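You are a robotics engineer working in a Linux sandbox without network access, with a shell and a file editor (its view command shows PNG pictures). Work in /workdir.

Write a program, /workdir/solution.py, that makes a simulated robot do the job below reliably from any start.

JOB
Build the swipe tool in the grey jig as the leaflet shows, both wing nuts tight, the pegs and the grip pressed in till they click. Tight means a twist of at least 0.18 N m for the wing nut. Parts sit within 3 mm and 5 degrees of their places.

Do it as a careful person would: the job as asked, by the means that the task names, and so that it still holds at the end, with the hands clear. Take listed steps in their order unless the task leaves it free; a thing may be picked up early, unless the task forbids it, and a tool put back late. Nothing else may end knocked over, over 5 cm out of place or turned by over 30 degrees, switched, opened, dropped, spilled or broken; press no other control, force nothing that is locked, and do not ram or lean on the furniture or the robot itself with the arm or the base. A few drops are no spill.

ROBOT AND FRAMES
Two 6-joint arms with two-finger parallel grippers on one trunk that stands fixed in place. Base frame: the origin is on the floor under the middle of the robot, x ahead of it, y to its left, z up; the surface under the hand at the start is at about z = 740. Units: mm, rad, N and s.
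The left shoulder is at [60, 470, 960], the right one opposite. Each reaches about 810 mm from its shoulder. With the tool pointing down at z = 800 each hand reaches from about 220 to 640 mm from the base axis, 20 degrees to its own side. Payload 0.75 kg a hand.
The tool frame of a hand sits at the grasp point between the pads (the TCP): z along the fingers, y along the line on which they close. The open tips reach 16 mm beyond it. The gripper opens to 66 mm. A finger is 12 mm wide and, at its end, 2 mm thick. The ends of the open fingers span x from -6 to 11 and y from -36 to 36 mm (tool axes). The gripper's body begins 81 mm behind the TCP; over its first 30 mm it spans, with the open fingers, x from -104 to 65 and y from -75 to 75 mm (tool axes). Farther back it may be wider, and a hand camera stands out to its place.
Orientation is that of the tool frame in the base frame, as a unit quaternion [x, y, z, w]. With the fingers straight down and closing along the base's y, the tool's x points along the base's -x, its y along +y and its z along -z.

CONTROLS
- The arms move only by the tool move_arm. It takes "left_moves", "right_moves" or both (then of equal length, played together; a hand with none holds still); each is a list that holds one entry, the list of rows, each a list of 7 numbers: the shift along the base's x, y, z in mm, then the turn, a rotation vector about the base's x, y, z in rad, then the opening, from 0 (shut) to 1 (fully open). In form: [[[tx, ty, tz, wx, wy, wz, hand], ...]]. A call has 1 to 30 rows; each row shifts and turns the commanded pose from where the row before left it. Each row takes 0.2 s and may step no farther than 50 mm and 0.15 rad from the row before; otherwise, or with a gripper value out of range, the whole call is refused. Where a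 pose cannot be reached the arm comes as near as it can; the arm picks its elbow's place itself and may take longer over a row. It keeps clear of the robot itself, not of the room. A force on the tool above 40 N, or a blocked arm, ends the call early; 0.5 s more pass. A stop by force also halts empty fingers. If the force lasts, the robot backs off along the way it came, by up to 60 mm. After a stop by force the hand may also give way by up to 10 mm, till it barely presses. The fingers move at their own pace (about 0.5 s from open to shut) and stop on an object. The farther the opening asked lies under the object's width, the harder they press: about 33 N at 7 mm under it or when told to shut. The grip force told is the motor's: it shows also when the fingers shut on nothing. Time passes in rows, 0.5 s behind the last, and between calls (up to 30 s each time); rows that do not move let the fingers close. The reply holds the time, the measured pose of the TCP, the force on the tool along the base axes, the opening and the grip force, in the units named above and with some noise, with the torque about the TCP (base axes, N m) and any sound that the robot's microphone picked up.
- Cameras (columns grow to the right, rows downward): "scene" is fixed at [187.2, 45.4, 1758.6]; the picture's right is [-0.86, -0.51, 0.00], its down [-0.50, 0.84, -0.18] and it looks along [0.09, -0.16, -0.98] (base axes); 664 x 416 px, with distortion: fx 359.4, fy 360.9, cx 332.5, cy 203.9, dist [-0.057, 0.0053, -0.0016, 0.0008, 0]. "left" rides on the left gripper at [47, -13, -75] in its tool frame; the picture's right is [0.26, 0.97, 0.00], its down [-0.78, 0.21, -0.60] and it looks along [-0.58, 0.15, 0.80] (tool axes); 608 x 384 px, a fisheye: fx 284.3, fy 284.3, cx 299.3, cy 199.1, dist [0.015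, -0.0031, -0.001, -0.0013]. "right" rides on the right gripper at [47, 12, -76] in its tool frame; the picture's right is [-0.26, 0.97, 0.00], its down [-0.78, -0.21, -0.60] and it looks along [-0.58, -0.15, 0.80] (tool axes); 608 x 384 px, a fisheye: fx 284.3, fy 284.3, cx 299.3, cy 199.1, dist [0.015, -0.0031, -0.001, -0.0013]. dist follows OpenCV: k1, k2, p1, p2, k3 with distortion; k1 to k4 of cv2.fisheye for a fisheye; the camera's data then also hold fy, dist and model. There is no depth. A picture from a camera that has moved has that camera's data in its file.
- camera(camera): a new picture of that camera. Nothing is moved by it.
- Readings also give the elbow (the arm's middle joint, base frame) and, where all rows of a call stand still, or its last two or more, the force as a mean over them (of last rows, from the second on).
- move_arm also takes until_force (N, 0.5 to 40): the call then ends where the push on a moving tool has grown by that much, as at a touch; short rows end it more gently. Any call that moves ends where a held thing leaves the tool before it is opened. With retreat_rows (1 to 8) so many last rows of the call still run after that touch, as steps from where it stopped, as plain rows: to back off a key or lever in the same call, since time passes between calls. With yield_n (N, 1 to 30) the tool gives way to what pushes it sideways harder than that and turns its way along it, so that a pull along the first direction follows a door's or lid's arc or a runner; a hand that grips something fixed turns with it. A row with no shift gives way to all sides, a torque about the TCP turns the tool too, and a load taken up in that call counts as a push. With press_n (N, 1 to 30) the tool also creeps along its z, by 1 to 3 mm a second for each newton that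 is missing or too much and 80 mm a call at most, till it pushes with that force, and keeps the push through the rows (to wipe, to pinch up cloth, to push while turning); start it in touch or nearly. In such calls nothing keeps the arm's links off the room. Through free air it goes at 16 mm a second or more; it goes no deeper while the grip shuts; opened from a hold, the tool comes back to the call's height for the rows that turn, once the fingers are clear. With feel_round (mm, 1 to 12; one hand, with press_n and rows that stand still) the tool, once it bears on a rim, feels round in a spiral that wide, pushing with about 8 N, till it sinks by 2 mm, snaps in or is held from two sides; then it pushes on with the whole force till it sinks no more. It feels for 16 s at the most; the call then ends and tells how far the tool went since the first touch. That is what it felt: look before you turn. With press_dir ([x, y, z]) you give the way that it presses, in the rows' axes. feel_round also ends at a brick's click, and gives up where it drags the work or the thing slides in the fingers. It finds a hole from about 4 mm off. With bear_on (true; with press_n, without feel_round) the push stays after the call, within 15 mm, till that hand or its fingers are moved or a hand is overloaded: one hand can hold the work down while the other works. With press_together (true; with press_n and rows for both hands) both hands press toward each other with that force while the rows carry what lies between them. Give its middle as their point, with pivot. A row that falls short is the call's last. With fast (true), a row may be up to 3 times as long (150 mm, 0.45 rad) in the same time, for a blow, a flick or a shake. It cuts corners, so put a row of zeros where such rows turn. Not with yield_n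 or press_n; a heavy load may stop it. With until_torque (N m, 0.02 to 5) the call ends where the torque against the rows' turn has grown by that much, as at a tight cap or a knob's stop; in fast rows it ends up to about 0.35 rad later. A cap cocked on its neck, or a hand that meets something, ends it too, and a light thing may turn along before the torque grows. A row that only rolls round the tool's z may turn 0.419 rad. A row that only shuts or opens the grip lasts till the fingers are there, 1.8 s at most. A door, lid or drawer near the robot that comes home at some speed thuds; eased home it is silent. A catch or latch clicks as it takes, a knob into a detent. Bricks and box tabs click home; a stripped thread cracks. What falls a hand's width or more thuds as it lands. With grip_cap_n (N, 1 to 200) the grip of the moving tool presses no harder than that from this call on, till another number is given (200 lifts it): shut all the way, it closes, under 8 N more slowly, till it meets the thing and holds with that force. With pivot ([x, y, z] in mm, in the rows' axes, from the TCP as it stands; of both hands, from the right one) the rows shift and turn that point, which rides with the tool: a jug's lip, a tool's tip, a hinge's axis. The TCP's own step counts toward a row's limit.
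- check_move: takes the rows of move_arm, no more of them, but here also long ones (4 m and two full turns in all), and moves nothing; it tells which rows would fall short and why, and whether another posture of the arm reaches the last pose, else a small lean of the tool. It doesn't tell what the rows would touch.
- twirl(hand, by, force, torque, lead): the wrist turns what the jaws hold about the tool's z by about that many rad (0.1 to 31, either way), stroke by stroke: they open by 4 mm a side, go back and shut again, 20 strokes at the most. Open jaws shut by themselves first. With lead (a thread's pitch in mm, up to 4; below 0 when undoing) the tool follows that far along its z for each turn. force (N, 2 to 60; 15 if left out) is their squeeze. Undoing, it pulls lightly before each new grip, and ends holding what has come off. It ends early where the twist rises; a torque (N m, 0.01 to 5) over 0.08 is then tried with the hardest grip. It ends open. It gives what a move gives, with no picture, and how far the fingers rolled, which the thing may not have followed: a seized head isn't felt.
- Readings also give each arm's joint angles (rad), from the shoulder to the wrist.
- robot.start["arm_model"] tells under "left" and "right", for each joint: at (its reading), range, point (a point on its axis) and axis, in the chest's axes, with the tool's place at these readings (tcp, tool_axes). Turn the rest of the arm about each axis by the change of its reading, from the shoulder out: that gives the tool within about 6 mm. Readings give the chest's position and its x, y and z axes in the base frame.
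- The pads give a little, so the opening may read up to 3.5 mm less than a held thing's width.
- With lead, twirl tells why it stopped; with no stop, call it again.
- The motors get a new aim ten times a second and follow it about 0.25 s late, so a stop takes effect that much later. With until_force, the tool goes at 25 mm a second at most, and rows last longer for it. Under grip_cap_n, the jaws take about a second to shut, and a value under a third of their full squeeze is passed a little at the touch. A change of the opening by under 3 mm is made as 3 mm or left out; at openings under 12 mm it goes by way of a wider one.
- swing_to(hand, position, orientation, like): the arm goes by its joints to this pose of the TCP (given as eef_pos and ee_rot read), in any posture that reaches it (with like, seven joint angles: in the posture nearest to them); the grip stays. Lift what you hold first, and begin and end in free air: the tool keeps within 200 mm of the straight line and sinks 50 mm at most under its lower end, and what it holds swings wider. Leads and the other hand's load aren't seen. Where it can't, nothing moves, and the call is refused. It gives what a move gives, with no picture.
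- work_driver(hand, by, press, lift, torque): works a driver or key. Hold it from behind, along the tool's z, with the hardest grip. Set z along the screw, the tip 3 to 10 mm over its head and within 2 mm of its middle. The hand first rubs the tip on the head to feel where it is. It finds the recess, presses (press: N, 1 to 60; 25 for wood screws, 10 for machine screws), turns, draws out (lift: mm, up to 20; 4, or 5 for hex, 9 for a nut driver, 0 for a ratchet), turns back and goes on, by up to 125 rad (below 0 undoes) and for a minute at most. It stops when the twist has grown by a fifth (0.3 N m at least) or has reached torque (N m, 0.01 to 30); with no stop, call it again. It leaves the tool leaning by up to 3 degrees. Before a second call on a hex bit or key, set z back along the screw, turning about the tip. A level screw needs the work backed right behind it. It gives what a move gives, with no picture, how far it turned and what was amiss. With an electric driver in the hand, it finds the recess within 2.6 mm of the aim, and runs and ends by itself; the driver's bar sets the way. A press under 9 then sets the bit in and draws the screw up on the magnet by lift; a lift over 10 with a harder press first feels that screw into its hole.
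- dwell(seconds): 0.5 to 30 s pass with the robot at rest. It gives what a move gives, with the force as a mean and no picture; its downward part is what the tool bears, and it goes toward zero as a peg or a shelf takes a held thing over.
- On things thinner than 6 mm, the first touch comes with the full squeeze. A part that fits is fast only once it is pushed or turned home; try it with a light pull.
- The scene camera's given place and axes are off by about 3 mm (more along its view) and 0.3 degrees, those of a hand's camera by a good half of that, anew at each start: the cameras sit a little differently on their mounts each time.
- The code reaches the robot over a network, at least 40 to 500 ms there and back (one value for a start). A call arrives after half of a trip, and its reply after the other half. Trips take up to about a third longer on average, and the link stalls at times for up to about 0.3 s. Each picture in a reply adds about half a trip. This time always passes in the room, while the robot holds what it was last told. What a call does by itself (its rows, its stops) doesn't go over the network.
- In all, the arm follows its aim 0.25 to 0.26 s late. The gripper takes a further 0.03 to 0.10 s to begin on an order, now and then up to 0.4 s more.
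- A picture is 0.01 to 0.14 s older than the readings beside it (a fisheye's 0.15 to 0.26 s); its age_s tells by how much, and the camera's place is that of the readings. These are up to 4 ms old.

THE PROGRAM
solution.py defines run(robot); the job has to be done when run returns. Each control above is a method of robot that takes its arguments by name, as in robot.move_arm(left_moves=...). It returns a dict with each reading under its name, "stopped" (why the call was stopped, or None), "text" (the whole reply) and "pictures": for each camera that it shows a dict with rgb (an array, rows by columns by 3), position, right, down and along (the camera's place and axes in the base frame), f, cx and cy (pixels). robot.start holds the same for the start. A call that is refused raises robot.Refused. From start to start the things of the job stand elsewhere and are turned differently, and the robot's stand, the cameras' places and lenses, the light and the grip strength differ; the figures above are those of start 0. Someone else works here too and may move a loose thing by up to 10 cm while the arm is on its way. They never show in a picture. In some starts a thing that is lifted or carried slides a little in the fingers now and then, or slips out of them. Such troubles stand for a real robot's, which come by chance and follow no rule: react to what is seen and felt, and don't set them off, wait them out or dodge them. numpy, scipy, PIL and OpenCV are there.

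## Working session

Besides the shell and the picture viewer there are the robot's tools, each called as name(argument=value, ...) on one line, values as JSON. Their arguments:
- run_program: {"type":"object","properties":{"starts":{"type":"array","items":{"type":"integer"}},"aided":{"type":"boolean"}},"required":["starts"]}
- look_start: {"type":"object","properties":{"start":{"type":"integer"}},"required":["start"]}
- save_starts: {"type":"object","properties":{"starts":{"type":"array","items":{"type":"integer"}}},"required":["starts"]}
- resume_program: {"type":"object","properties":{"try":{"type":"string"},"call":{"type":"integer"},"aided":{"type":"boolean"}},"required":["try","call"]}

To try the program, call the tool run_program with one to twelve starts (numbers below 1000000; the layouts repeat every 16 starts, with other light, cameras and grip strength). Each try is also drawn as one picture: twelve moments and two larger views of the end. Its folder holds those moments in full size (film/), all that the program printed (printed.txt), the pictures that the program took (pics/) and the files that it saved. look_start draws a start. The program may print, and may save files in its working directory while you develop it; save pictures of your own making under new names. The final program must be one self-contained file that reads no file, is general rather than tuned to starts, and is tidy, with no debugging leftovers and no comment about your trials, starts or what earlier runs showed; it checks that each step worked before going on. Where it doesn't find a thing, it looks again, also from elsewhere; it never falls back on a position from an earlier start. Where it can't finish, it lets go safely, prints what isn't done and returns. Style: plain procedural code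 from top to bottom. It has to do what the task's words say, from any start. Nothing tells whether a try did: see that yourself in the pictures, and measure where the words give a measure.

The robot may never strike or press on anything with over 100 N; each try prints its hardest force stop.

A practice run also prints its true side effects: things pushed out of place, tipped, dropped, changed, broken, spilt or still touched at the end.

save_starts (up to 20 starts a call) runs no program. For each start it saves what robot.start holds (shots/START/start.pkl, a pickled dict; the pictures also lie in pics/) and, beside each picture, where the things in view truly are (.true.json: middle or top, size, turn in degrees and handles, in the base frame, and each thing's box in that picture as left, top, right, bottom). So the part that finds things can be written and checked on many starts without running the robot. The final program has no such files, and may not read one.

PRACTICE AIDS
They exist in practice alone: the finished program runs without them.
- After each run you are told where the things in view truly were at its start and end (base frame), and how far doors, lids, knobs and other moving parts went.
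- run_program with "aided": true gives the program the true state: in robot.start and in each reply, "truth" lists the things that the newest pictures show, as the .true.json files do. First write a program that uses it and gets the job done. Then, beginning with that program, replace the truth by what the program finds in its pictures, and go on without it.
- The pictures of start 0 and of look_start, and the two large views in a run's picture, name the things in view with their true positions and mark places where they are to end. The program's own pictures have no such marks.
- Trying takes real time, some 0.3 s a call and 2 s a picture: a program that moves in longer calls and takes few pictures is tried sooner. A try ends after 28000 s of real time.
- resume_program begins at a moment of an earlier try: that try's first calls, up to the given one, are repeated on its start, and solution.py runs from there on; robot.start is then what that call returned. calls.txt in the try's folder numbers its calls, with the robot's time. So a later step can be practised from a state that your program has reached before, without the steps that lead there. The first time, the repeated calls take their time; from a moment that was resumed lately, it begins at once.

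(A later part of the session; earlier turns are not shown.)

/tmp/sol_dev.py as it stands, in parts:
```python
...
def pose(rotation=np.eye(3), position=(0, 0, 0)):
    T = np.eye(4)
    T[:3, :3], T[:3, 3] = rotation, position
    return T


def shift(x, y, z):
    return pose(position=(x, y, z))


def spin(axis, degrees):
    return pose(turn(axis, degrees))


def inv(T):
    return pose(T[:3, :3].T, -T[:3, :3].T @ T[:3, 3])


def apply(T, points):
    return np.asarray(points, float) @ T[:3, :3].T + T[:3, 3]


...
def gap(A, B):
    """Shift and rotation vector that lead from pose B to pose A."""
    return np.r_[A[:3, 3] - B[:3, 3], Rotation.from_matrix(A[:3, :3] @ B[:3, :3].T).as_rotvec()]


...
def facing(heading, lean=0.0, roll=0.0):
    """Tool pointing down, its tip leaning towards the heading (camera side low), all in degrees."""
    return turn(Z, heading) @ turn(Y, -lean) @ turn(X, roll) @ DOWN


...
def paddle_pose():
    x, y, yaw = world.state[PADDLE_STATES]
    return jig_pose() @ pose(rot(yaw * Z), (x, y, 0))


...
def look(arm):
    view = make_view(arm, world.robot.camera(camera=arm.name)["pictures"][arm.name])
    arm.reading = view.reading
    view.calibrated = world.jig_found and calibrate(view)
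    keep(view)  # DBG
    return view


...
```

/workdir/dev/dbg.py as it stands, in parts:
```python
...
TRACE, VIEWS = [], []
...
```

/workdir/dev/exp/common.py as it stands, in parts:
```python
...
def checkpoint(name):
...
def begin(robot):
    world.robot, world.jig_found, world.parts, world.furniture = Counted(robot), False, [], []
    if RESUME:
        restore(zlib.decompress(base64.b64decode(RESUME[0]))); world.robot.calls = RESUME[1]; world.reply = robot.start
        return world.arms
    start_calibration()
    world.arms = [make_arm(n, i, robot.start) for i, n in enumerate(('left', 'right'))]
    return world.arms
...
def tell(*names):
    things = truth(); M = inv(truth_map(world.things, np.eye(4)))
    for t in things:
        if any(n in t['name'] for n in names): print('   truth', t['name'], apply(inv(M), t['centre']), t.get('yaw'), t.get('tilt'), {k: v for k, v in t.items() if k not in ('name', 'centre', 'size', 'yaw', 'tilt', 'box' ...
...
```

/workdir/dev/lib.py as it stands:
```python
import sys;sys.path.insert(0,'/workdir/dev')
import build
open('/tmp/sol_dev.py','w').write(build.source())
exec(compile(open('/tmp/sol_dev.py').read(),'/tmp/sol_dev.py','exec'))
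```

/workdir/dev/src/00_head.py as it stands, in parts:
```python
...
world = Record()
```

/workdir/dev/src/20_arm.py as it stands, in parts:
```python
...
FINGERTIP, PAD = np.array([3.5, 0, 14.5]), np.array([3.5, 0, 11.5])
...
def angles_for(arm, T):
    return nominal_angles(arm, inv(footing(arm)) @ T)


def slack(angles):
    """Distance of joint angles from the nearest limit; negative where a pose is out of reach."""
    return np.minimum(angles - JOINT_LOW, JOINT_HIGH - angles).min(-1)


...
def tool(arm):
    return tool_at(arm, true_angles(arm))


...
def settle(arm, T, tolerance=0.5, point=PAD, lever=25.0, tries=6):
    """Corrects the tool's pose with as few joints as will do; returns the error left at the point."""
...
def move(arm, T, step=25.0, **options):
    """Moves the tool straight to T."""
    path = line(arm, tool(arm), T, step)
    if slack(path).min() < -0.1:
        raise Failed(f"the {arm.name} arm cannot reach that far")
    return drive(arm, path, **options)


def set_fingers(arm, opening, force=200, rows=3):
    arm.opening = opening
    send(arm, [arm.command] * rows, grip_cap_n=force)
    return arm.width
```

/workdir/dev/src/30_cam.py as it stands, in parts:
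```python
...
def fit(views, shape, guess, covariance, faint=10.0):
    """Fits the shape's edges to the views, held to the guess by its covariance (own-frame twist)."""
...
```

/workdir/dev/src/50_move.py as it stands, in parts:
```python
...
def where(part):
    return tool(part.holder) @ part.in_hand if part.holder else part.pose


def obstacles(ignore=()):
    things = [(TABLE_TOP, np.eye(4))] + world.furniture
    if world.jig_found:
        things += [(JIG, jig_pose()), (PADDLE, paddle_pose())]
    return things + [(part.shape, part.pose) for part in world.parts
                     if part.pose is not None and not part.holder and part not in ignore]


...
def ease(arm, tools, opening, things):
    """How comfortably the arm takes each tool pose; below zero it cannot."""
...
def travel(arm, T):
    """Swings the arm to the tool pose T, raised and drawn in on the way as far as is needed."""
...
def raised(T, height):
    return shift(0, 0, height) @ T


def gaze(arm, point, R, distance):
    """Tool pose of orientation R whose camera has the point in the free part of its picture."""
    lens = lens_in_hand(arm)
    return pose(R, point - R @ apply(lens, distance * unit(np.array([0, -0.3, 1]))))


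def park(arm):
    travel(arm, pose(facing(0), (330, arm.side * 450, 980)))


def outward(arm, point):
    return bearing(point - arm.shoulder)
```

run_program(starts=[0,3], aided=true)

```text
start 0: the program ran to its end; ended at 541 s after 308 calls; force stops 0; side effects: none; picture: runs/008_start0/film.png
truly, at the start (base frame, mm): swipe sheet middle [378.0, 221.0, 761.0], turned 2.0 degrees; rubber strip middle [380.0, 161.0, 761.0], turned 2.0 degrees; clamp bar middle [383.0, 108.0, 763.0], turned 2.0 degrees; wing nut middle [328.0, -292.0, 761.0], turned -179.0 degrees; wing nut middle [277.0, -307.0, 747.0], turned -32.0 degrees; guide peg middle [307.0, -197.0, 751.0], turned -95.0 degrees; guide peg middle [429.0, -197.0, 751.0], turned -105.0 degrees; teal grip middle [343.0, -410.0, 751.0], turned 0.0 degrees; parts block middle [390.0, -290.0, 750.0], turned -90.0 degrees; swipe paddle middle [378.0, -75.0, 768.0], turned -90.0 degrees; strip rest middle [380.0, 171.0, 750.0], turned -88.0 degrees; leaflet middle [719.0, -195.0, 873.0], turned -90.0 degrees
truly, at the end (base frame, mm): swipe sheet middle [378.0, 221.0, 761.0], turned 2.0 degrees; rubber strip middle [380.0, 161.0, 761.0], turned 2.0 degrees; clamp bar middle [383.0, 108.0, 763.0], turned 2.0 degrees; wing nut middle [328.0, -292.0, 761.0], turned -179.0 degrees; wing nut middle [277.0, -307.0, 747.0], turned -32.0 degrees; guide peg middle [307.0, -197.0, 751.0], turned -95.0 degrees; guide peg middle [429.0, -197.0, 751.0], turned -105.0 degrees; teal grip middle [343.0, -410.0, 751.0], turned 0.0 degrees; parts block middle [390.0, -290.0, 750.0], turned -90.0 degrees; teal t-shirt middle [403.0, -720.0, 770.0], its own corners (two of the hem, then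 the upper outer ends) [[326.0, -699.0, 742.0], [392.0, -749.0, 745.0], [391.0, -806.0, 741.0], [348.0, -631.0, 741.0]], the middle of its top edge [502.0, -745.0, 749.0], 17% lying open; strip rest middle [380.0, 171.0, 750.0], turned -88.0 degrees; swipe paddle middle [378.0, -75.0, 768.0], turned -90.0 degrees
56 1.57 1.42 1.58] [-0.7   0.09  1.43] [ 1.77 -4.67 -2.95]
     line [-0.68  1.02 -2.71] [ 0.16 -0.54  1.3 ] [-0.38  0.73 -3.41] [-0.83  0.77 -0.71] [ 0.45 -0.84 -2.2 ] [-0.  -0.1  0.2]
     j2   [ 0.6  -0.22  0.97] [-0.59  0.73 -3.05] [-0.29  0.07  0.07] [ 0.01 -0.21 -2.97] [-0.48  0.84  0.68] [-0.53  0.36 -2.87]
left bend 0.88 [3.34 1.28 0.41 0.32 1.01 1.16 1.91] [ 0.37 -0.39  1.78] [ 2.36 -8.38  4.24]
     line [-0.17 -0.07 -2.48] [ 0.09 -0.04  2.51] [-0.37  0.15 -2.  ] [-0.74  0.83  3.  ] [-0.06 -0.26 -2.68] [-0.11 -1.06  4.22]
     j2   [-0.36  0.72 -2.06] [-0.15  0.13 -1.73] [1.05 0.21 1.41] [ 0.38 -1.37  0.4 ] [-0.22 -0.48 -0.53] [ 0.26 -1.17  0.55]
left bend 0.61 [1.75 1.36 1.95 0.87 2.61 1.03 0.78] [-0.31 -0.17  0.69] [ 9.85 -0.51  1.99]
     line [ 0.25 -0.15 -1.19] [-0.5  -1.02  2.32] [ 0.23 -0.27 -2.39] [-0.31  0.68  2.5 ] [-0.02 -0.23 -2.67] [ 0.17 -0.63  3.7 ]
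     j2   [ 0.29 -0.47  0.38] [ 0.36 -0.97  1.15] [ 0.09  0.25 -2.13] [ 0.33 -0.48 -0.78] [-0.04 -0.   -0.22] [-0.17  0.31 -1.06]
left bend 1.07 [2.72 1.18 0.92 0.54 1.59 1.91 0.89] [ 0.42 -0.63 -0.14] [  4.63 -13.03  -1.17]
     line [-0.35  0.54 -2.31] [-0.17 -0.16  3.92] [-1.32  0.13 -5.1 ] [1.02 0.08 4.9 ] [-0.51 -0.37 -2.99] [-0.33  0.05  1.61]
     j2   [ 0.14  0.27 -1.7 ] [0.12 0.15 0.08] [ 0.24 -0.95  1.53] [-0.61  0.17 -1.21] [-0.64  0.24 -0.17] [ 0.56 -0.41 -0.12]
left bend 0.89 [2.08 1.14 1.01 2.98 0.51 0.69 0.63] [ 0.03  0.36 -0.46] [ 1.07 -6.8   2.25]
     line [-0.08  0.03 -2.99] [ 0.27 -0.65  4.7 ] [ 0.5   0.85 -2.73] [ 0.31 -1.04  4.14] [-1.44  0.86 -4.47] [-0.12 -0.75  3.31]
     j2   [ 0.03  0.32 -0.49] [0.05 0.2  0.58] [-0.36  0.73 -1.98] [ 0.27 -0.58 -0.9 ] [ 0.45 -0.5   1.72] [ 0.13  0.5  -1.74]
left bend 0.68 [0.53 1.11 1.91 2.15 1.07 0.9  0.3 ] [-0.05  0.07 -0.29] [-0.85 -1.58  1.82]
     line [ 0.14 -0.25 -3.31] [-0.11 -1.03  4.33] [-0.99  1.31 -3.71] [ 0.14 -0.05  3.99] [ 0.04  0.04 -5.2 ] [ 0.25 -0.14  6.11]
     j2   [-0.24  0.12  0.56] [ 1.09 -0.13  3.23] [ 0.61 -1.12  0.69] [-0.3   0.25 -1.18] [-0.43  0.03  1.78] [ 0.5   0.06 -1.89]
left bend 0.6 [0.98 0.82 1.99 1.85 3.17 2.04 0.8 ] [-0.19  0.56 -0.51] [ 0.76 -6.19  6.95]
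     line [-0.7   0.69 -2.12] [-0.04  0.07  1.8 ] [ 0.83 -0.56 -1.  ] [-0.07 -1.49  3.74] [ 0.35  0.36 -2.84] [-0.28  0.44  2.7 ]
     j2   [ 0.    0.74 -2.95] [ 0.61 -1.04  1.35] [ 0.07 -1.    5.6 ] [-0.21 -0.75  1.65] [ 0.6  -0.33  2.79] [-1.03 -0.6   4.35]
[ -2.49 -26.68  -0.6   -0.89  -6.17  -2.78] [ 3.43 18.91  5.07  4.93  3.01  5.67]

start 3: the program ran to its end; ended at 126 s after 46 calls; force stops 0; side effects: none; picture: runs/008_start3/film.png
truly, at the start (base frame, mm): swipe sheet middle [483.0, 240.0, 761.0], turned 4.0 degrees; rubber strip middle [488.0, 180.0, 761.0], turned 4.0 degrees; clamp bar middle [492.0, 127.0, 763.0], turned 4.0 degrees; wing nut middle [322.0, -236.0, 747.0], turned -84.0 degrees; wing nut middle [425.0, -373.0, 747.0], turned -155.0 degrees; guide peg middle [597.0, -205.0, 747.0], turned -14.0 degrees; guide peg middle [296.0, -293.0, 747.0], turned -52.0 degrees; teal grip middle [293.0, -75.0, 751.0], turned 165.0 degrees; swipe paddle middle [428.0, -25.0, 768.0], turned -90.0 degrees; strip rest middle [487.0, 190.0, 750.0], turned -86.0 degrees; parts block middle [440.0, -240.0, 750.0], turned -90.0 degrees; leaflet middle [704.0, 46.0, 873.0], turned -87.0 degrees
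truly, at the end (base frame, mm): swipe sheet middle [483.0, 240.0, 761.0], turned 4.0 degrees; rubber strip middle [488.0, 180.0, 761.0], turned 4.0 degrees; clamp bar middle [492.0, 127.0, 763.0], turned 4.0 degrees; wing nut middle [322.0, -236.0, 747.0], turned -84.0 degrees; wing nut middle [425.0, -373.0, 747.0], turned -155.0 degrees; guide peg middle [597.0, -205.0, 747.0], turned -14.0 degrees; guide peg middle [296.0, -293.0, 747.0], turned -52.0 degrees; teal grip middle [293.0, -75.0, 751.0], turned 165.0 degrees; teal t-shirt middle [453.0, -670.0, 770.0], its own corners (two of the hem, then the upper outer ends) [[376.0, -649.0, 742.0], [442.0, -699.0, 745.0], [441.0, -756.0, 741.0], [398.0, -581.0, 741.0]], the middle of its top edge [552.0, -695.0, 749.0], 17% lying open; parts block middle [440.0, -240.0, 750.0], turned -90.0 degrees; strip rest middle [487.0, 190.0, 750.0], turned -86.0 degrees
right 0 [[1.69, 6.0, 506.0, -16.0, 253.0, 1.0], [253.0, 1.0, 1.4]] [10.54 -4.87  5.04]
right 1 [[1.35, 6.0, 482.0, -8.0, 255.0, 1.0], [255.0, 1.0, 1.0]] [-0.51  1.01 -0.73]
right 2 [[182.0, 1.0, 0.8], [75.0, 0.95, 0.3]] [ 2.86 -0.58 -0.2 ]
right 3 [[257.0, 1.0, 0.5], [86.0, 1.0, 0.4]] [-1.59 -0.85  0.58]
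right 4 [[175.0, 1.0, 0.8], [96.0, 1.0, 1.6]] [ 0.85 -2.11  0.74]
right 5 [[262.0, 1.0, 2.1], [92.0, 0.92, 2.5]] [-3.1   3.84 -0.52]
right 6 [[182.0, 1.0, 1.1], [65.0, 0.86, 0.2]] [1.49 0.7  0.58]
right 7 [[213.0, 0.84, 4.2], [34.0, 0.79, 0.9]] [-0.86  0.53 -2.53]
right 8 [[230.0, 0.98, 1.7], [70.0, 1.0, 1.7]] [-0.32  3.22  2.38]
right 9 [[170.0, 1.0, 1.3], [58.0, 0.91, 0.8]] [5.03 2.65 4.17]
left 0 [[1.55, 0.0, 502.0, -40.0, 256.0, 1.0], [256.0, 1.0, 1.2]] [  4.7  -14.08   9.12]
left 1 [[1.35, 0.0, 490.0, -20.0, 242.0, 1.0], [242.0, 1.0, 0.4]] [-0.53  0.28  2.13]
left 2 [[252.0, 1.0, 1.0], [83.0, 0.93, 1.2]] [-3.11  0.25  0.79]
left 3 [[200.0, 1.0, 1.2], [87.0, 0.94, 0.7]] [-3.11  2.34 -2.41]
left 4 [[258.0, 1.0, 1.5], [80.0, 0.9, 3.0]] [ 3.47 -0.44 10.19]
left 5 [[153.0, 1.0, 0.1], [83.0, 0.97, 1.1]] [ 0.68 -1.1   2.96]
left 6 [[239.0, 1.0, 1.7], [79.0, 1.0, 4.0]] [-0.12  2.24 -0.13]
left 7 [[206.0, 0.83, 2.7]] [-1.61  0.43 -3.8 ]
left 8 [[232.0, 1.0, 1.9], [79.0, 1.0, 0.1]] [-0.85 -1.34 -2.52]
left 9 [[245.0, 1.0, 2.3]] [ 0.58 -2.28  5.18]
Traceback (most recent call last):
  File "solution.py", line 956, in run
    try: f(robot)
         ~^^^^^^^
  File "solution.py", line 967, in run
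    aided_world()
    ~~~~~~~~~~~^^
  File "solution.py", line 946, in aided_world
    world.things = things = truth(); M = truth_map(things, jig_pose())
                                         ~~~~~~~~~^^^^^^^^^^^^^^^^^^^^
  File "solution.py", line 139, in truth_map
    c = [t for t in things if t['name'] == 'swipe paddle'][0]['centre']
        ~~~~~~~~~~~~~~~~~~~~~~~~~~~~~~~~~~~~~~~~~~~~~~~~~~^^^
IndexError: list index out of range
```

```bash
cd /workdir; sed -n 20,60p runs/008_start0/printed.txt; cd dev; python3 - <<'E'
exec(open('/workdir/dev/lib.py').read())
L=pickle.load(open('../runs/008_start0/log.pkl','rb'))
T=L['trace']
np.set_printoptions(precision=1)
for k in range(24,70):
    t=T[k];p=T[k-1]
    print(k,t['arm'][0],len(t['rows']),'want',(t['aim']-p['reading'])*1e3,'got',(t['reading']-p['reading'])*1e3,'droop',t['droop']*1e3,'play',t['play']*1e3)
E
```

```text
left 9 [[238.0, 1.0, 2.2]] [ 1.67 -2.36  8.86]
== checkpoint cal call 46 t=116.8
right bend 1.38 [2.82 0.97 1.15 0.98 0.84 0.68 0.16] [-0.02  0.13 -0.01] [-1.05 -3.76  1.32]
     line [ 0.2  -0.57 -2.29] [-1.02 -0.82 -0.31] [ 0.63  0.48 -1.81] [-0.56 -0.53  0.11] [ 0.53  0.19 -2.1 ] [-1.02 -1.08 -0.19]
     j2   [0.08 0.32 1.09] [-0.44 -0.77 -2.48] [ 0.2  -0.57  1.1 ] [-0.52  0.34 -1.63] [0.15 0.51 1.85] [-0.18 -0.84 -2.29]
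right bend 1.21 [1.32 1.06 0.53 0.63 1.33 0.81 0.96] [-0.68 -0.4   0.16] [-2.58  9.87  3.28]
     line [ 1.14 -0.22 -2.46] [-0.23 -0.36  0.41] [-0.52  0.52 -1.47] [-0.69  0.57  0.47] [ 0.19  1.13 -2.75] [ 0.64 -1.52  2.48]
     j2   [0.43 0.1  0.76] [-0.74 -1.37 -1.31] [ 0.03 -0.02 -0.05] [0.47 0.81 1.94] [-0.77 -0.78 -0.28] [-0.06 -0.81 -1.88]
right bend 1.51 [0.84 1.19 1.88 1.02 0.7  0.29 0.29] [-0.11 -0.11 -0.07] [-2.15 -7.72 -5.75]
     line [-1.09  0.13 -2.53] [0.4  0.17 2.63] [-0.41  0.72 -4.73] [-0.3   0.67  3.75] [-1.04  0.25 -2.24] [-0.8  -0.3   2.79]
     j2   [0.45 0.87 0.76] [0.66 0.31 0.61] [-0.31  0.4  -1.32] [-0.3  -0.65 -1.66] [0.63 0.97 1.04] [0.2  0.22 1.24]
right bend 1.47 [2.98 0.95 0.61 1.8  0.98 0.81 0.68] [-0.43  0.19 -0.3 ] [9.5  2.31 3.84]
     line [-0.24 -0.38 -4.42] [-0.5  -0.19  2.42] [-0.33 -0.49 -4.52] [0.02 0.27 2.7 ] [-0.04 -1.01 -3.18] [-0.19  0.32  2.32]
     j2   [ 0.45 -0.6  -0.34] [ 0.18 -1.24 -1.07] [-0.08 -0.18  0.84] [ 0.27 -0.53 -0.17] [ 0.3  -0.46 -0.36] [-0.13 -0.85 -1.07]
right bend 1.64 [3.34 1.72 1.06 1.52 0.97 0.75 1.12] [-0.45 -0.66 -0.61] [-6.6   0.83  8.17]
     line [ 0.56 -0.51 -3.62] [0.68 0.21 4.67] [-0.1   0.25 -3.37] [0.63 0.34 3.18] [ 0.06 -0.19 -4.06] [0.22 0.05 3.19]
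     j2   [-0.23 -0.45 -0.14] [ 0.31  0.43 -0.26] [-0.05  0.28  0.55] [-0.54 -0.22 -0.65] [ 0.12 -0.46  0.75] [-0.1   0.51  0.32]
right bend 1.45 [0.91 0.95 1.27 0.33 0.76 1.17 0.86] [ 0.3  -0.59 -0.6 ] [8.21 9.35 3.56]
     line [-0.34 -0.2  -3.89] [0.28 0.23 2.38] [ 0.55 -0.23 -2.37] [0.67 0.48 3.9 ] [-0.08 -0.03 -2.69] [0.35 0.03 3.13]
     j2   [-0.38 -0.51 -1.25] [-0.04  0.25 -0.16] [-0.14  0.47  0.93] [ 0.04 -0.21 -0.45] [0.18 0.11 0.78] [0.5  0.04 0.64]
[  1.42 -28.56   0.51  -1.19   1.25   1.56] [ 2.05 15.7   4.96  8.82  1.94 16.04]
left bend 0.9 [1.7  3.09 1.56 1.56 1.57 1.42 1.58] [-0.7   0.09  1.43] [ 1.77 -4.67 -2.95]
     line [-0.68  1.02 -2.71] [ 0.16 -0.54  1.3 ] [-0.38  0.73 -3.41] [-0.83  0.77 -0.71] [ 0.45 -0.84 -2.2 ] [-0.  -0.1  0.2]
     j2   [ 0.6  -0.22  0.97] [-0.59  0.73 -3.05] [-0.29  0.07  0.07] [ 0.01 -0.21 -2.97] [-0.48  0.84  0.68] [-0.53  0.36 -2.87]
left bend 0.88 [3.34 1.28 0.41 0.32 1.01 1.16 1.91] [ 0.37 -0.39  1.78] [ 2.36 -8.38  4.24]
     line [-0.17 -0.07 -2.48] [ 0.09 -0.04  2.51] [-0.37  0.15 -2.  ] [-0.74  0.83  3.  ] [-0.06 -0.26 -2.68] [-0.11 -1.06  4.22]
     j2   [-0.36  0.72 -2.06] [-0.15  0.13 -1.73] [1.05 0.21 1.41] [ 0.38 -1.37  0.4 ] [-0.22 -0.48 -0.53] [ 0.26 -1.17  0.55]
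left bend 0.61 [1.75 1.36 1.95 0.87 2.61 1.03 0.78] [-0.31 -0.17  0.69] [ 9.85 -0.51  1.99]
     line [ 0.25 -0.15 -1.19] [-0.5  -1.02  2.32] [ 0.23 -0.27 -2.39] [-0.31  0.68  2.5 ] [-0.02 -0.23 -2.67] [ 0.17 -0.63  3.7 ]
     j2   [ 0.29 -0.47  0.38] [ 0.36 -0.97  1.15] [ 0.09  0.25 -2.13] [ 0.33 -0.48 -0.78] [-0.04 -0.   -0.22] [-0.17  0.31 -1.06]
left bend 1.07 [2.72 1.18 0.92 0.54 1.59 1.91 0.89] [ 0.42 -0.63 -0.14] [  4.63 -13.03  -1.17]
     line [-0.35  0.54 -2.31] [-0.17 -0.16  3.92] [-1.32  0.13 -5.1 ] [1.02 0.08 4.9 ] [-0.51 -0.37 -2.99] [-0.33  0.05  1.61]
     j2   [ 0.14  0.27 -1.7 ] [0.12 0.15 0.08] [ 0.24 -0.95  1.53] [-0.61  0.17 -1.21] [-0.64  0.24 -0.17] [ 0.56 -0.41 -0.12]
left bend 0.89 [2.08 1.14 1.01 2.98 0.51 0.69 0.63] [ 0.03  0.36 -0.46] [ 1.07 -6.8   2.25]
     line [-0.08  0.03 -2.99] [ 0.27 -0.65  4.7 ] [ 0.5   0.85 -2.73] [ 0.31 -1.04  4.14] [-1.44  0.86 -4.47] [-0.12 -0.75  3.31]
     j2   [ 0.03  0.32 -0.49] [0.05 0.2  0.58] [-0.36  0.73 -1.98] [ 0.27 -0.58 -0.9 ] [ 0.45 -0.5   1.72] [ 0.13  0.5  -1.74]
left bend 0.68 [0.53 1.11 1.91 2.15 1.07 0.9  0.3 ] [-0.05  0.07 -0.29] [-0.85 -1.58  1.82]
     line [ 0.14 -0.25 -3.31] [-0.11 -1.03  4.33] [-0.99  1.31 -3.71] [ 0.14 -0.05  3.99] [ 0.04  0.04 -5.2 ] [ 0.25 -0.14  6.11]
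     j2   [-0.24  0.12  0.56] [ 1.09 -0.13  3.23] [ 0.61 -1.12  0.69] [-0.3   0.25 -1.18] [-0.43  0.03  1.78] [ 0.5   0.06 -1.89]
left bend 0.6 [0.98 0.82 1.99 1.85 3.17 2.04 0.8 ] [-0.19  0.56 -0.51] [ 0.76 -6.19  6.95]
     line [-0.7   0.69 -2.12] [-0.04  0.07  1.8 ] [ 0.83 -0.56 -1.  ] [-0.07 -1.49  3.74] [ 0.35  0.36 -2.84] [-0.28  0.44  2.7 ]
24 l 27 want [ 1078.1 -1066.4   813.5  -598.2   661.8   236.6] got [ 1074.6 -1090.5   819.6  -596.2   654.8   233.9] droop [ -0.1 -31.4   5.7   3.6  -5.3  -2.1] play [2.5 9.4 1.  8.7 1.  4.7]
25 r 21 want [ 926.9  828.7 -558.6 -241.8 -553.8  837.4] got [ 922.4  842.3 -566.3 -237.6 -538.6  827.8] droop [ -2.1 -12.7  -0.5   5.3   4.6  -6.1] play [ 2.6 10.4  4.3  7.9  4.9  5.9]
26 r 4 want [  4.9  22.4  20.7 -19.4 -62.2  29.9] got [  4.3  23.1  15.1 -16.9 -65.   24.9] droop [  0.9 -21.4   4.4   2.1  -5.4   1.3] play [4.1 5.8 1.8 8.4 9.  7.2]
27 r 4 want [ 0.  -1.6  7.3  0.   0.   0. ] got [-1.  -0.3  7.1  3.3  1.6 -0.9] droop [  1.3 -21.8   7.    0.9  -4.2   3.7] play [4.2 5.7 4.  8.6 8.6 7.5]
28 r 4 want [ 0.  -0.9 -1.1  0.   0.   0. ] got [-0.3 -1.   1.4 -0.2 -0.   2.2] droop [  1.3 -22.5   7.1   0.9  -4.2   3.7] play [4.2 6.3 4.1 8.6 8.6 7.5]
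29 r 4 want [ 0.   0.  -2.4  0.   0.   0. ] got [ 0.6  1.  -3.3  0.5  5.2 -0.4] droop [  1.3 -22.4   6.3   0.9  -4.2   3.7] play [4.2 6.3 4.7 8.6 8.6 7.5]
30 r 4 want [ 0.  0. -2.  0.  0.  0.] got [-0.1 -0.8  2.1 -0.4 -4.1  0.6] droop [  1.3 -22.4   6.5   0.9  -4.2   3.7] play [4.2 6.3 4.6 8.6 8.6 7.5]
31 r 4 want [ 0.   0.  -1.7  0.   0.   0. ] got [-0.2 -0.2 -0.5  0.2  0.6 -0.4] droop [  1.3 -22.4   5.8   0.9  -4.2   3.7] play [4.2 6.3 5.1 8.6 8.6 7.5]
32 r 4 want [ 0.   0.  -1.4  0.   0.   0. ] got [ 0.1  0.8 -2.7  0.4  1.9 -0.5] droop [  1.3 -22.4   5.6   0.9  -4.2   3.7] play [4.2 6.3 5.2 8.6 8.6 7.5]
33 r 4 want [ 0.   5.6  1.6 -2.4 -6.9  3.1] got [-0.4  4.1  1.5 -3.8 -3.9  4.9] droop [  1.3 -22.4   5.8   0.9  -4.2   3.7] play [4.2 6.3 5.1 8.6 8.6 7.5]
34 r 4 want [ 0.  -5.6 -1.6  2.4  6.9 -3.1] got [-0.2  0.6 -2.3  6.1 10.  -7.1] droop [  1.3 -21.8   5.8   1.5  -5.3   3. ] play [4.2 6.6 5.1 8.5 8.8 7.4]
35 r 4 want [ 0.   5.6  1.5 -2.3 -6.9  3. ] got [-0.1  3.6  1.7 -3.9 -9.6  3.4] droop [  1.3 -24.1   5.9  -0.3  -6.7   4.9] play [4.2 7.8 5.  6.9 7.6 5.7]
36 r 4 want [ 0.  -5.6 -1.5  2.3  6.9 -3.1] got [ 0.3 -1.   0.8  0.3  3.4  0.1] droop [  1.3 -23.4   5.9   0.   -6.1   4.8] play [4.2 8.1 5.  6.6 7.1 5.6]
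37 r 4 want [ 0.   5.7  1.4 -2.4 -6.8  3.1] got [ -0.3   3.5   3.2  -4.8 -10.8   6.1] droop [  1.3 -24.8   5.5   0.6  -5.1   3.9] play [4.2 8.9 5.2 7.1 7.9 6.4]
38 r 4 want [ 0.  -5.7 -1.5  2.4  6.8 -3.1] got [ 0.  -0.7  0.2  3.1  7.6 -2.5] droop [  1.3 -24.1   5.1   1.1  -4.3   3.3] play [4.2 9.2 5.  6.7 7.4 6. ]
39 r 4 want [0. 5. 0. 0. 0. 0.] got [-0.2  3.4 -1.4  2.5  2.  -4. ] droop [  1.3 -25.7   4.7   0.9  -4.5   3.1] play [4.2 9.9 5.2 6.6 7.3 6.1]
40 r 4 want [ 0. -5.  0.  0.  0.  0.] got [ 0.5  0.1 -0.7 -2.6  2.3  4.1] droop [  1.3 -25.2   4.7   0.9  -4.5   3.1] play [ 4.2 10.1  5.2  6.6  7.3  6.1]
41 r 4 want [0. 5. 0. 0. 0. 0.] got [-1.4  2.   1.2  2.1  1.2 -0.4] droop [  1.3 -26.6   4.7   0.9  -4.5   3.1] play [ 4.2 10.7  5.2  6.6  7.3  6.1]
42 r 4 want [ 0. -5.  0.  0.  0.  0.] got [ 0.5 -1.9  0.2  2.1 -2.5 -0.8] droop [  1.3 -25.8   4.7   0.9  -4.5   3.1] play [ 4.2 11.   5.2  6.6  7.3  6.1]
43 r 4 want [0. 5. 0. 0. 0. 0.] got [-1.4  1.2 -0.3  7.5 -0.  -8.5] droop [  1.3 -26.7   4.7   0.9  -4.5   3.1] play [ 4.2 11.4  5.2  6.6  7.3  6.1]
44 r 4 want [ 0. -5.  0.  0.  0.  0.] got [-0.4 -1.3  1.8 -2.4 -2.2  1.3] droop [  1.3 -25.5   4.7   0.9  -4.5   3.1] play [ 4.2 11.8  5.2  6.6  7.3  6.1]
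45 r 14 want [  -38.6    48.8  -199.3   454.1   102.3 -1218.3] got [  -40.6    48.6  -196.4   454.9   106.1 -1219. ] droop [  1.3 -26.6   4.7   0.9  -4.5   3.1] play [ 4.2 12.2  5.2  6.6  7.3  6.1]
46 r 4 want [  2.4  33.   10.9   8.4 -49.5 -11.8] got [  5.7  30.6  13.7   3.4 -56.1  -6.7] droop [  2.7 -26.4   2.5   0.4  -7.3   3.7] play [ 3.6 12.2  5.5  6.5  6.8  6. ]
47 r 4 want [-1.7  0.   1.9  0.   0.   0. ] got [-1.4 -0.5 -0.1 -2.5  1.   0.4] droop [  1.  -25.1   1.1   2.7  -4.1   1.2] play [ 2.1 12.4  4.6  6.9  4.8  6.3]
48 r 4 want [0.  1.2 0.9 0.  0.  0. ] got [-0.4  2.1 -1.  -0.1  0.8  2.5] droop [  0.9 -25.1   1.7   2.7  -4.1   1.2] play [ 2.2 12.4  5.   6.9  4.8  6.3]
49 r 4 want [ 0.6 -0.7  1.3  0.   0.   0. ] got [ 0.5 -0.  -0.8 -1.2  0.4  4.2] droop [  0.9 -25.4   2.1   2.7  -4.1   1.2] play [ 2.2 12.3  5.2  6.9  4.8  6.3]
50 r 4 want [0.4 0.  1.1 0.  0.  0. ] got [-0.6 -0.9  7.4  5.1 -6.2 -5.2] droop [  1.  -25.8   2.5   2.7  -4.1   1.2] play [ 2.2 12.6  5.4  6.9  4.8  6.3]
51 r 4 want [ 0.  -1.5 -1.   0.   0.   0. ] got [ 1.   0.1 -2.3 -1.6 -2.4  3.6] droop [  1.4 -25.8   1.3   2.7  -4.1   1.2] play [ 2.4 12.6  4.9  6.9  4.8  6.3]
52 r 4 want [-0.4 -2.3  2.9  0.   0.  -5.2] got [-0.4 -0.3 -0.1 -2.1 -0.8 -3.6] droop [  1.4 -26.3   1.7   2.7  -4.1   1.2] play [ 2.4 13.   4.6  6.9  4.8  6.3]
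53 r 4 want [ 0.   5.2  1.6  1.4 -6.7 -1.9] got [ -0.7   4.1   2.3  -2.  -10.4   3.3] droop [  1.4 -26.9   2.2   2.7  -4.1   0.6] play [ 2.4 13.2  4.9  6.9  4.8  6.4]
54 r 4 want [ 0.  -5.2 -1.6 -1.4  6.7  1.9] got [ 0.1  0.1 -3.1 -2.6  7.4 -1.6] droop [  1.4 -26.5   2.1   4.1  -2.7  -1. ] play [ 2.4 13.4  4.9  7.1  4.2  6.7]
55 r 4 want [ 0.   5.2  1.6  1.4 -6.7 -1.8] got [-0.7  1.5  4.2 10.6 -7.9 -7.3] droop [  1.4 -28.1   2.5   4.7  -2.9   0.5] play [ 2.4 14.2  4.6  6.7  4.   7.9]
56 r 4 want [ 0.  -5.2 -1.6 -1.5  6.7  1.9] got [ 0.9 -0.2 -1.6  2.1  3.4  0.1] droop [  1.4 -26.8   2.    2.5  -2.6   1.7] play [ 2.4 14.7  4.4  5.4  3.8  7.3]
57 r 4 want [ 0.   5.2  1.5  1.5 -6.6 -2. ] got [ 0.1  6.5 -0.7  6.6 -8.3 -1.2] droop [  1.4 -28.3   2.    1.5  -1.8   2.2] play [ 2.4 15.4  4.4  6.1  4.3  7.7]
58 r 4 want [ 0.  -5.2 -1.5 -1.5  6.6  2. ] got [ -0.6  -5.3  -0.8 -11.    8.3   9.2] droop [  1.4 -28.7   2.4   0.4  -1.5   2. ] play [ 2.4 15.2  4.6  5.5  4.2  7.7]
59 r 4 want [0. 5. 0. 0. 0. 0.] got [ 0.8  4.5 -2.2 -5.9  1.8  5.8] droop [  1.4 -28.7   2.2   2.8  -1.9   0.2] play [ 2.4 15.2  4.7  4.1  3.9  6.7]
60 r 4 want [ 0. -5.  0.  0.  0.  0.] got [-0.9 -4.1  1.5 -0.2  4.6 -0. ] droop [  1.4 -28.5   2.2   2.8  -1.9   0.2] play [ 2.4 15.3  4.7  4.1  3.9  6.7]
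61 r 4 want [0. 5. 0. 0. 0. 0.] got [ 0.9  5.9 -2.1 -4.6  2.6  2.1] droop [  1.4 -28.8   2.2   2.8  -1.9   0.2] play [ 2.4 15.4  4.7  4.1  3.9  6.7]
62 r 4 want [ 0. -5.  0.  0.  0.  0.] got [-0.7 -7.  -2.5  4.2  1.4 -6.3] droop [  1.4 -29.1   2.2   2.8  -1.9   0.2] play [ 2.4 15.3  4.7  4.1  3.9  6.7]
63 r 4 want [0. 5. 0. 0. 0. 0.] got [-0.2  4.9 -0.1 -0.4  6.  -3. ] droop [  1.4 -28.5   2.2   2.8  -1.9   0.2] play [ 2.4 15.1  4.7  4.1  3.9  6.7]
64 r 4 want [ 0. -5.  0.  0.  0.  0.] got [-0.1 -2.2  0.9 -3.4 -0.5  2.2] droop [  1.4 -28.4   2.2   2.8  -1.9   0.2] play [ 2.4 15.1  4.7  4.1  3.9  6.7]
65 r 9 want [-110.4 -198.9  299.3   52.  -182.7   28.6] got [-109.7 -202.7  301.2   49.6 -188.9   36.8] droop [  1.4 -29.2   2.2   2.8  -1.9   0.2] play [ 2.4 15.4  4.7  4.1  3.9  6.7]
66 r 4 want [ -0.3  43.    9.7  23.2 -43.  -32. ] got [  0.2  42.6   7.5  11.2 -37.1 -22.7] droop [  0.8 -26.4   1.    4.3   2.   -4.8] play [ 2.5 15.   4.5  4.4  3.2  5.8]
67 r 4 want [ 1.2  1.6 -2.   0.   0.   0. ] got [-0.9  1.9  0.1  5.6  0.4 -5.4] droop [  0.4 -26.2   2.    9.5  -0.6  -9.1] play [ 2.5 15.1  4.6  5.3  3.6  7.8]
68 r 4 want [ 1.1  0.  -2.1  0.   0.   0. ] got [  3.   -0.4  -2.5   7.6   1.4 -11.6] droop [  1.5 -26.3   1.2   9.5  -0.6  -9.1] play [ 3.4 15.   5.1  5.3  3.6  7.8]
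69 r 4 want [-3.6  0.7  0.   0.   0.   5.8] got [-4.8  1.2  0.3 -0.6  2.3  7.8] droop [  0.7 -26.3   1.3   9.5  -0.6  -9.1] play [ 3.1 15.   5.1  5.3  3.6  7.8]
```

```bash
cd /workdir/dev; cat > src/60_grasp.py <<'E'
# ---------------------------------------------------------------- grasping

def grasp_at(point, heading, lean, depth=3.0):
    """Tool pose, in a part's frame, that has the point between the pads, so deep behind their tips."""
    R = facing(heading, lean)
    return pose(R, point - R @ (FINGERTIP - depth * Z))


def reaching(point, heading, lean, below):
    """Such a grasp whose lowest corner reaches so far below the point."""
    return grasp_at(point, heading, lean, (below - 5 * abs(np.sin(np.radians(lean)))) / np.cos(np.radians(lean)))


def see_in_hand(arm, spread=(2, 2, 2, 0.06, 0.06, 0.06)):
    """Fits the held part in the hand's own picture."""
    part, view = arm.held, look(arm)
    found = fit([view], part.shape, view.tool @ part.in_hand, np.diag(spread) ** 2)
    print('   in hand', found.count, round(found.share, 2), gap(inv(part.in_hand) @ inv(view.tool) @ found.pose, np.eye(4)) * [1, 1, 1, 57, 57, 57], view.log)  # DBG
    part.in_hand = inv(view.tool) @ found.pose
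    VIEWS[-1]['fits'] = [(part.name, found.pose)]  # DBG
    return found
E
cat >> exp/common.py <<'E'
def part_named(name, k=0): return [p for p in world.parts if name in p.name][k]
def refine(part, views, cov=(2, 2, 2, .04, .04, .04)):
    f = fit(views, part.shape, part.pose, np.diag(cov) ** 2)
    print('   refine', part.name, f.count, round(f.share, 2), gap(inv(part.pose) @ f.pose, np.eye(4)) * [1, 1, 1, 57, 57, 57]); part.pose = f.pose
    for v in views: VIEWS[v.index]['fits'] = [(part.name, f.pose)]
    return f
def watch(arm, point, yaws=(0,), leans=(20,), d=130):
    views = []
    for yaw, lean in zip(yaws, leans):
        for extra in (0, 10, 20, 30, 40):
            T = gaze(arm, point, facing(outward(arm, point) + yaw, lean + extra), d)
            if ease(arm, T[None], arm.width, obstacles())[0] > 3:
                travel(arm, T); views.append(look(arm)); break
    return views
def F(arm): r = world.reply; return np.array(r.get(arm.name + '_mean force', r[arm.name + '_wrist_force']))
def rel(part): return gap(inv(paddle_pose()) @ where(part), np.eye(4)) * [1, 1, 1, 57.3, 57.3, 57.3]
def choose(arms, part, grasps, cost, goals, opening, release):
    best = []
    for arm in arms:
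        a = ease(arm, part.pose @ grasps, opening, obstacles([part]))
        for goal in goals:
            b = ease(arm, goal @ grasps, release, obstacles([part]))
            score = np.minimum(np.minimum(a, b), 1.0) * 10 + 20 * np.minimum(slack(angles_for(arm, goal @ grasps)), .35) + 10 * np.minimum(slack(angles_for(arm, part.pose @ grasps)), .2) - cost
            k = score.argmax(); best.append((score[k], a[k], b[k], k, arm, goal))
    return max(best, key=lambda b: b[0])
def pick(arm, part, grasp, opening, force):
    set_fingers(arm, opening)
    T = part.pose @ grasp
    travel(arm, raised(T, 35)); settle(arm, raised(T, 35), 2); v = look(arm)
    move(arm, T, 12); e = settle(arm, T, 1.0, tries=3)
    w = set_fingers(arm, 0, force, rows=8)
    print('   picked', part.name, 'err', round(e, 2), 'width', w, 'grip', world.reply[arm.name + '_grip_force'])
    part.in_hand, part.holder, arm.held = inv(tool(arm)) @ part.pose, arm, part
    part.in_hand = inv(grasp)
    move(arm, raised(T, 35), 12)
def release(arm, opening):
    part = arm.held; part.pose, part.holder, arm.held = where(part), None, None
    set_fingers(arm, opening)
E
cat > exp/e9.py <<'E'
@guarded
def run(robot):
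    left, right = begin(robot)
    for name, z, x, w, force in (('sheet', 0, 16, 56, 10), ('rubber', 2, 0, 20, 15), ('bar', 5, 0, 22, 25)):
        part = part_named(name); world.tag = name
        set_fingers(left, 66)
        refine(part, watch(left, part.pose[:3, 3], (30, -60, 100), (15, 15, 0), 150))
        opts = [(h, l) for h in (90, -90) for l in range(-45, 56, 5)]
        thick = part.shape.boxes[0][0][2]
        grasps = np.array([reaching((x, 0, thick), h, l, 4.5 + thick) for h, l in opts])
        goals = [paddle_pose() @ shift(0, 0, z + 6) @ spin(Z, a) for a in ((0,) if name == 'sheet' else (0, 180))]
        s, a, b, k, arm, goal = choose([left], part, grasps, np.array([abs(l - 10) * .05 for h, l in opts]), goals, min(66, w + 16), w + 6)
        print(name, opts[k], s, a, b)
        pick(arm, part, grasps[k], min(66, w + 16), force)
        see_in_hand(arm); tell(name)
        at = lambda h: raised(goal, h - z - 6) @ inv(part.in_hand)
        travel(arm, at(45)); see_in_hand(arm)
        move(arm, at(29), 10); see_in_hand(arm)
        watch(right, apply(paddle_pose(), (0, -20, 20)), (0,), (60,), 110)
        checkpoint(name + '_over')
        for n, off in enumerate([(0, 0), (0, 0), (.7, 0), (-.7, 0), (0, .7), (0, -.7)]):
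            S = shift(*off, 0)
            e = settle(arm, S @ at(27.5), 0.6, point=part.in_hand[:3, 3], lever=36); see_in_hand(arm)
            print('  over', round(e, 2), rel(part))
            move(arm, S @ at(21), 2, free=False)
            print('  down', rel(part), F(arm)); see_in_hand(arm); print('  seen', rel(part)); look(right)
            if rel(part)[2] < 23: break
            move(arm, S @ at(28))
        move(arm, at(z + 6), 3, free=False); print('  low', rel(part), F(arm)); see_in_hand(arm); look(right); tell(name, 'paddle')
        release(arm, min(66, w + 8)); move(arm, raised(tool(arm), 50)); look(right); tell(name, 'paddle')
        part.pose = raised(goal, -6); park(right)
        checkpoint(name + '_on')
E
python3 build.py e9 008_start0 cal
```

```text
resume 008_start0 call 46
1056 lines
```

resume_program(try="008_start0", call=46, aided=true)

```text
start 0: the program ran to its end; ended at 386 s after 176 calls; force stops 0; side effects: none; picture: runs/009_start0/film.png
truly, at the start (base frame, mm): swipe sheet middle [378.0, 221.0, 761.0], turned 2.0 degrees; rubber strip middle [380.0, 161.0, 761.0], turned 2.0 degrees; clamp bar middle [383.0, 108.0, 763.0], turned 2.0 degrees; wing nut middle [328.0, -292.0, 761.0], turned -179.0 degrees; wing nut middle [277.0, -307.0, 747.0], turned -32.0 degrees; guide peg middle [307.0, -197.0, 751.0], turned -95.0 degrees; guide peg middle [429.0, -197.0, 751.0], turned -105.0 degrees; teal grip middle [343.0, -410.0, 751.0], turned 0.0 degrees; parts block middle [390.0, -290.0, 750.0], turned -90.0 degrees; swipe paddle middle [378.0, -75.0, 768.0], turned -90.0 degrees; strip rest middle [380.0, 171.0, 750.0], turned -88.0 degrees; leaflet middle [719.0, -195.0, 873.0], turned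 -90.0 degrees
truly, at the end (base frame, mm): swipe sheet middle [461.0, -76.0, 762.0], turned -90.0 degrees; rubber strip middle [463.0, -85.0, 764.0], turned -89.0 degrees; clamp bar middle [445.0, -76.0, 768.0], turned -90.0 degrees; wing nut middle [328.0, -292.0, 761.0], turned -179.0 degrees; wing nut middle [277.0, -307.0, 747.0], turned -32.0 degrees; guide peg middle [307.0, -197.0, 751.0], turned -95.0 degrees; guide peg middle [429.0, -197.0, 751.0], turned -105.0 degrees; teal grip middle [343.0, -410.0, 751.0], turned 0.0 degrees; swipe paddle middle [378.0, -75.0, 768.0], turned -90.0 degrees; parts block middle [390.0, -290.0, 750.0], turned -90.0 degrees; strip rest middle [380.0, 171.0, 750.0], turned -88.0 degrees; leaflet middle [719.0, -195.0, 873.0], turned -90.0 degrees; teal t-shirt middle [403.0, -720.0, 770.0], its own corners (two of the hem, then the upper outer ends) [[326.0, -699.0, 742.0], [392.0, -749.0, 745.0], [391.0, -806.0, 741.0], [348.0, -631.0, 741.0]], the middle of its top edge [502.0, -745.0, 749.0], 17% lying open
  1.47 -0.31  0.23] [(np.int64(68), np.float64(0.69), np.float64(26.0))]
  over 0.55 [-1.37  1.24 28.36  1.98 -0.09 -0.21]
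  down [ 0.74 -1.72 26.74 -0.23 -0.32 -0.23] [ 0.8 -0.6 -0.4]
   in hand 47 0.56 [-0.08 -0.47 -0.17  1.17  0.04 -0.06] [(np.int64(95), np.float64(0.98), np.float64(15.5)), (np.int64(34), np.float64(0.87), np.float64(2.3))]
  seen [ 0.16 -3.04 26.38  1.03 -0.38 -0.34]
  low [ 1.98 -5.23 25.28 -1.42 -0.64  0.05] [0.2 1.3 6.9]
   in hand 48 0.58 [-0.46 -0.64 -0.13  1.96  0.39  0.1 ] [(np.int64(92), np.float64(0.96), np.float64(5.0))]
   truth rubber strip [  2.5 -10.   27. ] -91.0 0 {'foot_top_z': [785.0, 788.0]}
   truth swipe paddle [-67.5  -1.    9. ] -90.0 0 {'foot_top_z': [752.0, 785.0]}
   truth rubber strip [ 17.5 -10.    4. ] -90.0 162 {'foot_top_z': [759.0, 769.0]}
   truth swipe paddle [-67.5   0.    8. ] -90.0 0 {'foot_top_z': [752.0, 785.0]}
== checkpoint rubber_on call 180 t=318.0
   refine clamp bar 285 0.89 [ 0.82  0.28 -1.19  0.06 -2.51  0.38]
bar (-90, 45) 11.104920993174417 5.3233826247664 2.564762979523252
   picked clamp bar err 0.59 width 21.0 grip 22.7
   in hand 73 0.85 [-0.11 -0.   -0.29  0.03  1.46  0.33] [(np.int64(48), np.float64(0.92), np.float64(0.4))]
   truth clamp bar [-63.5 183.   38. ] 2.0 0 {'foot_top_z': [794.0, 801.0]}
   in hand 75 0.93 [-0.01  0.    0.01 -0.03  0.13 -0.06] [(np.int64(110), np.float64(1.0), np.float64(2.6)), (np.int64(37), np.float64(0.88), np.float64(0.4))]
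   in hand 75 0.93 [ 0.01 -0.03 -0.02 -0.02  0.17 -0.03] [(np.int64(105), np.float64(0.98), np.float64(3.9))]
== checkpoint bar_over call 203 t=365.7
   in hand 78 0.96 [-0.07  0.04  0.03 -0.03 -0.57 -0.08] [(np.int64(100), np.float64(0.97), np.float64(7.3))]
  over 1.59 [-0.54 -0.35 26.47 -0.24 -0.55  0.03]
  down [-0.47  0.05 20.23 -0.09  0.12  0.  ] [ 1.1  0.1 -0.6]
   in hand 55 0.65 [ 0.06  1.04  0.39  0.14 -3.82 -0.82] [(np.int64(98), np.float64(0.96), np.float64(5.4))]
  seen [-0.72  0.29 20.95  0.21 -3.76 -0.86]
  low [ 0.01  0.4  12.46 -0.11  0.02 -0.16] [ 1.9  0.  -0.3]
   in hand 45 0.82 [ 0.14 -1.42 -0.71 -0.54  1.86  0.65] [(np.int64(88), np.float64(0.93), np.float64(1.6))]
   truth clamp bar [ 0.5 -1.  17. ] -89.0 5 {'foot_top_z': [772.0, 781.0]}
   truth swipe paddle [-67.5  -1.    9. ] -90.0 0 {'foot_top_z': [752.0, 785.0]}
   truth clamp bar [-0.5 -1.   8. ] -90.0 9 {'foot_top_z': [763.0, 773.0]}
   truth swipe paddle [-67.5   0.    8. ] -90.0 0 {'foot_top_z': [752.0, 785.0]}
== checkpoint bar_on call 222 t=386.1
```

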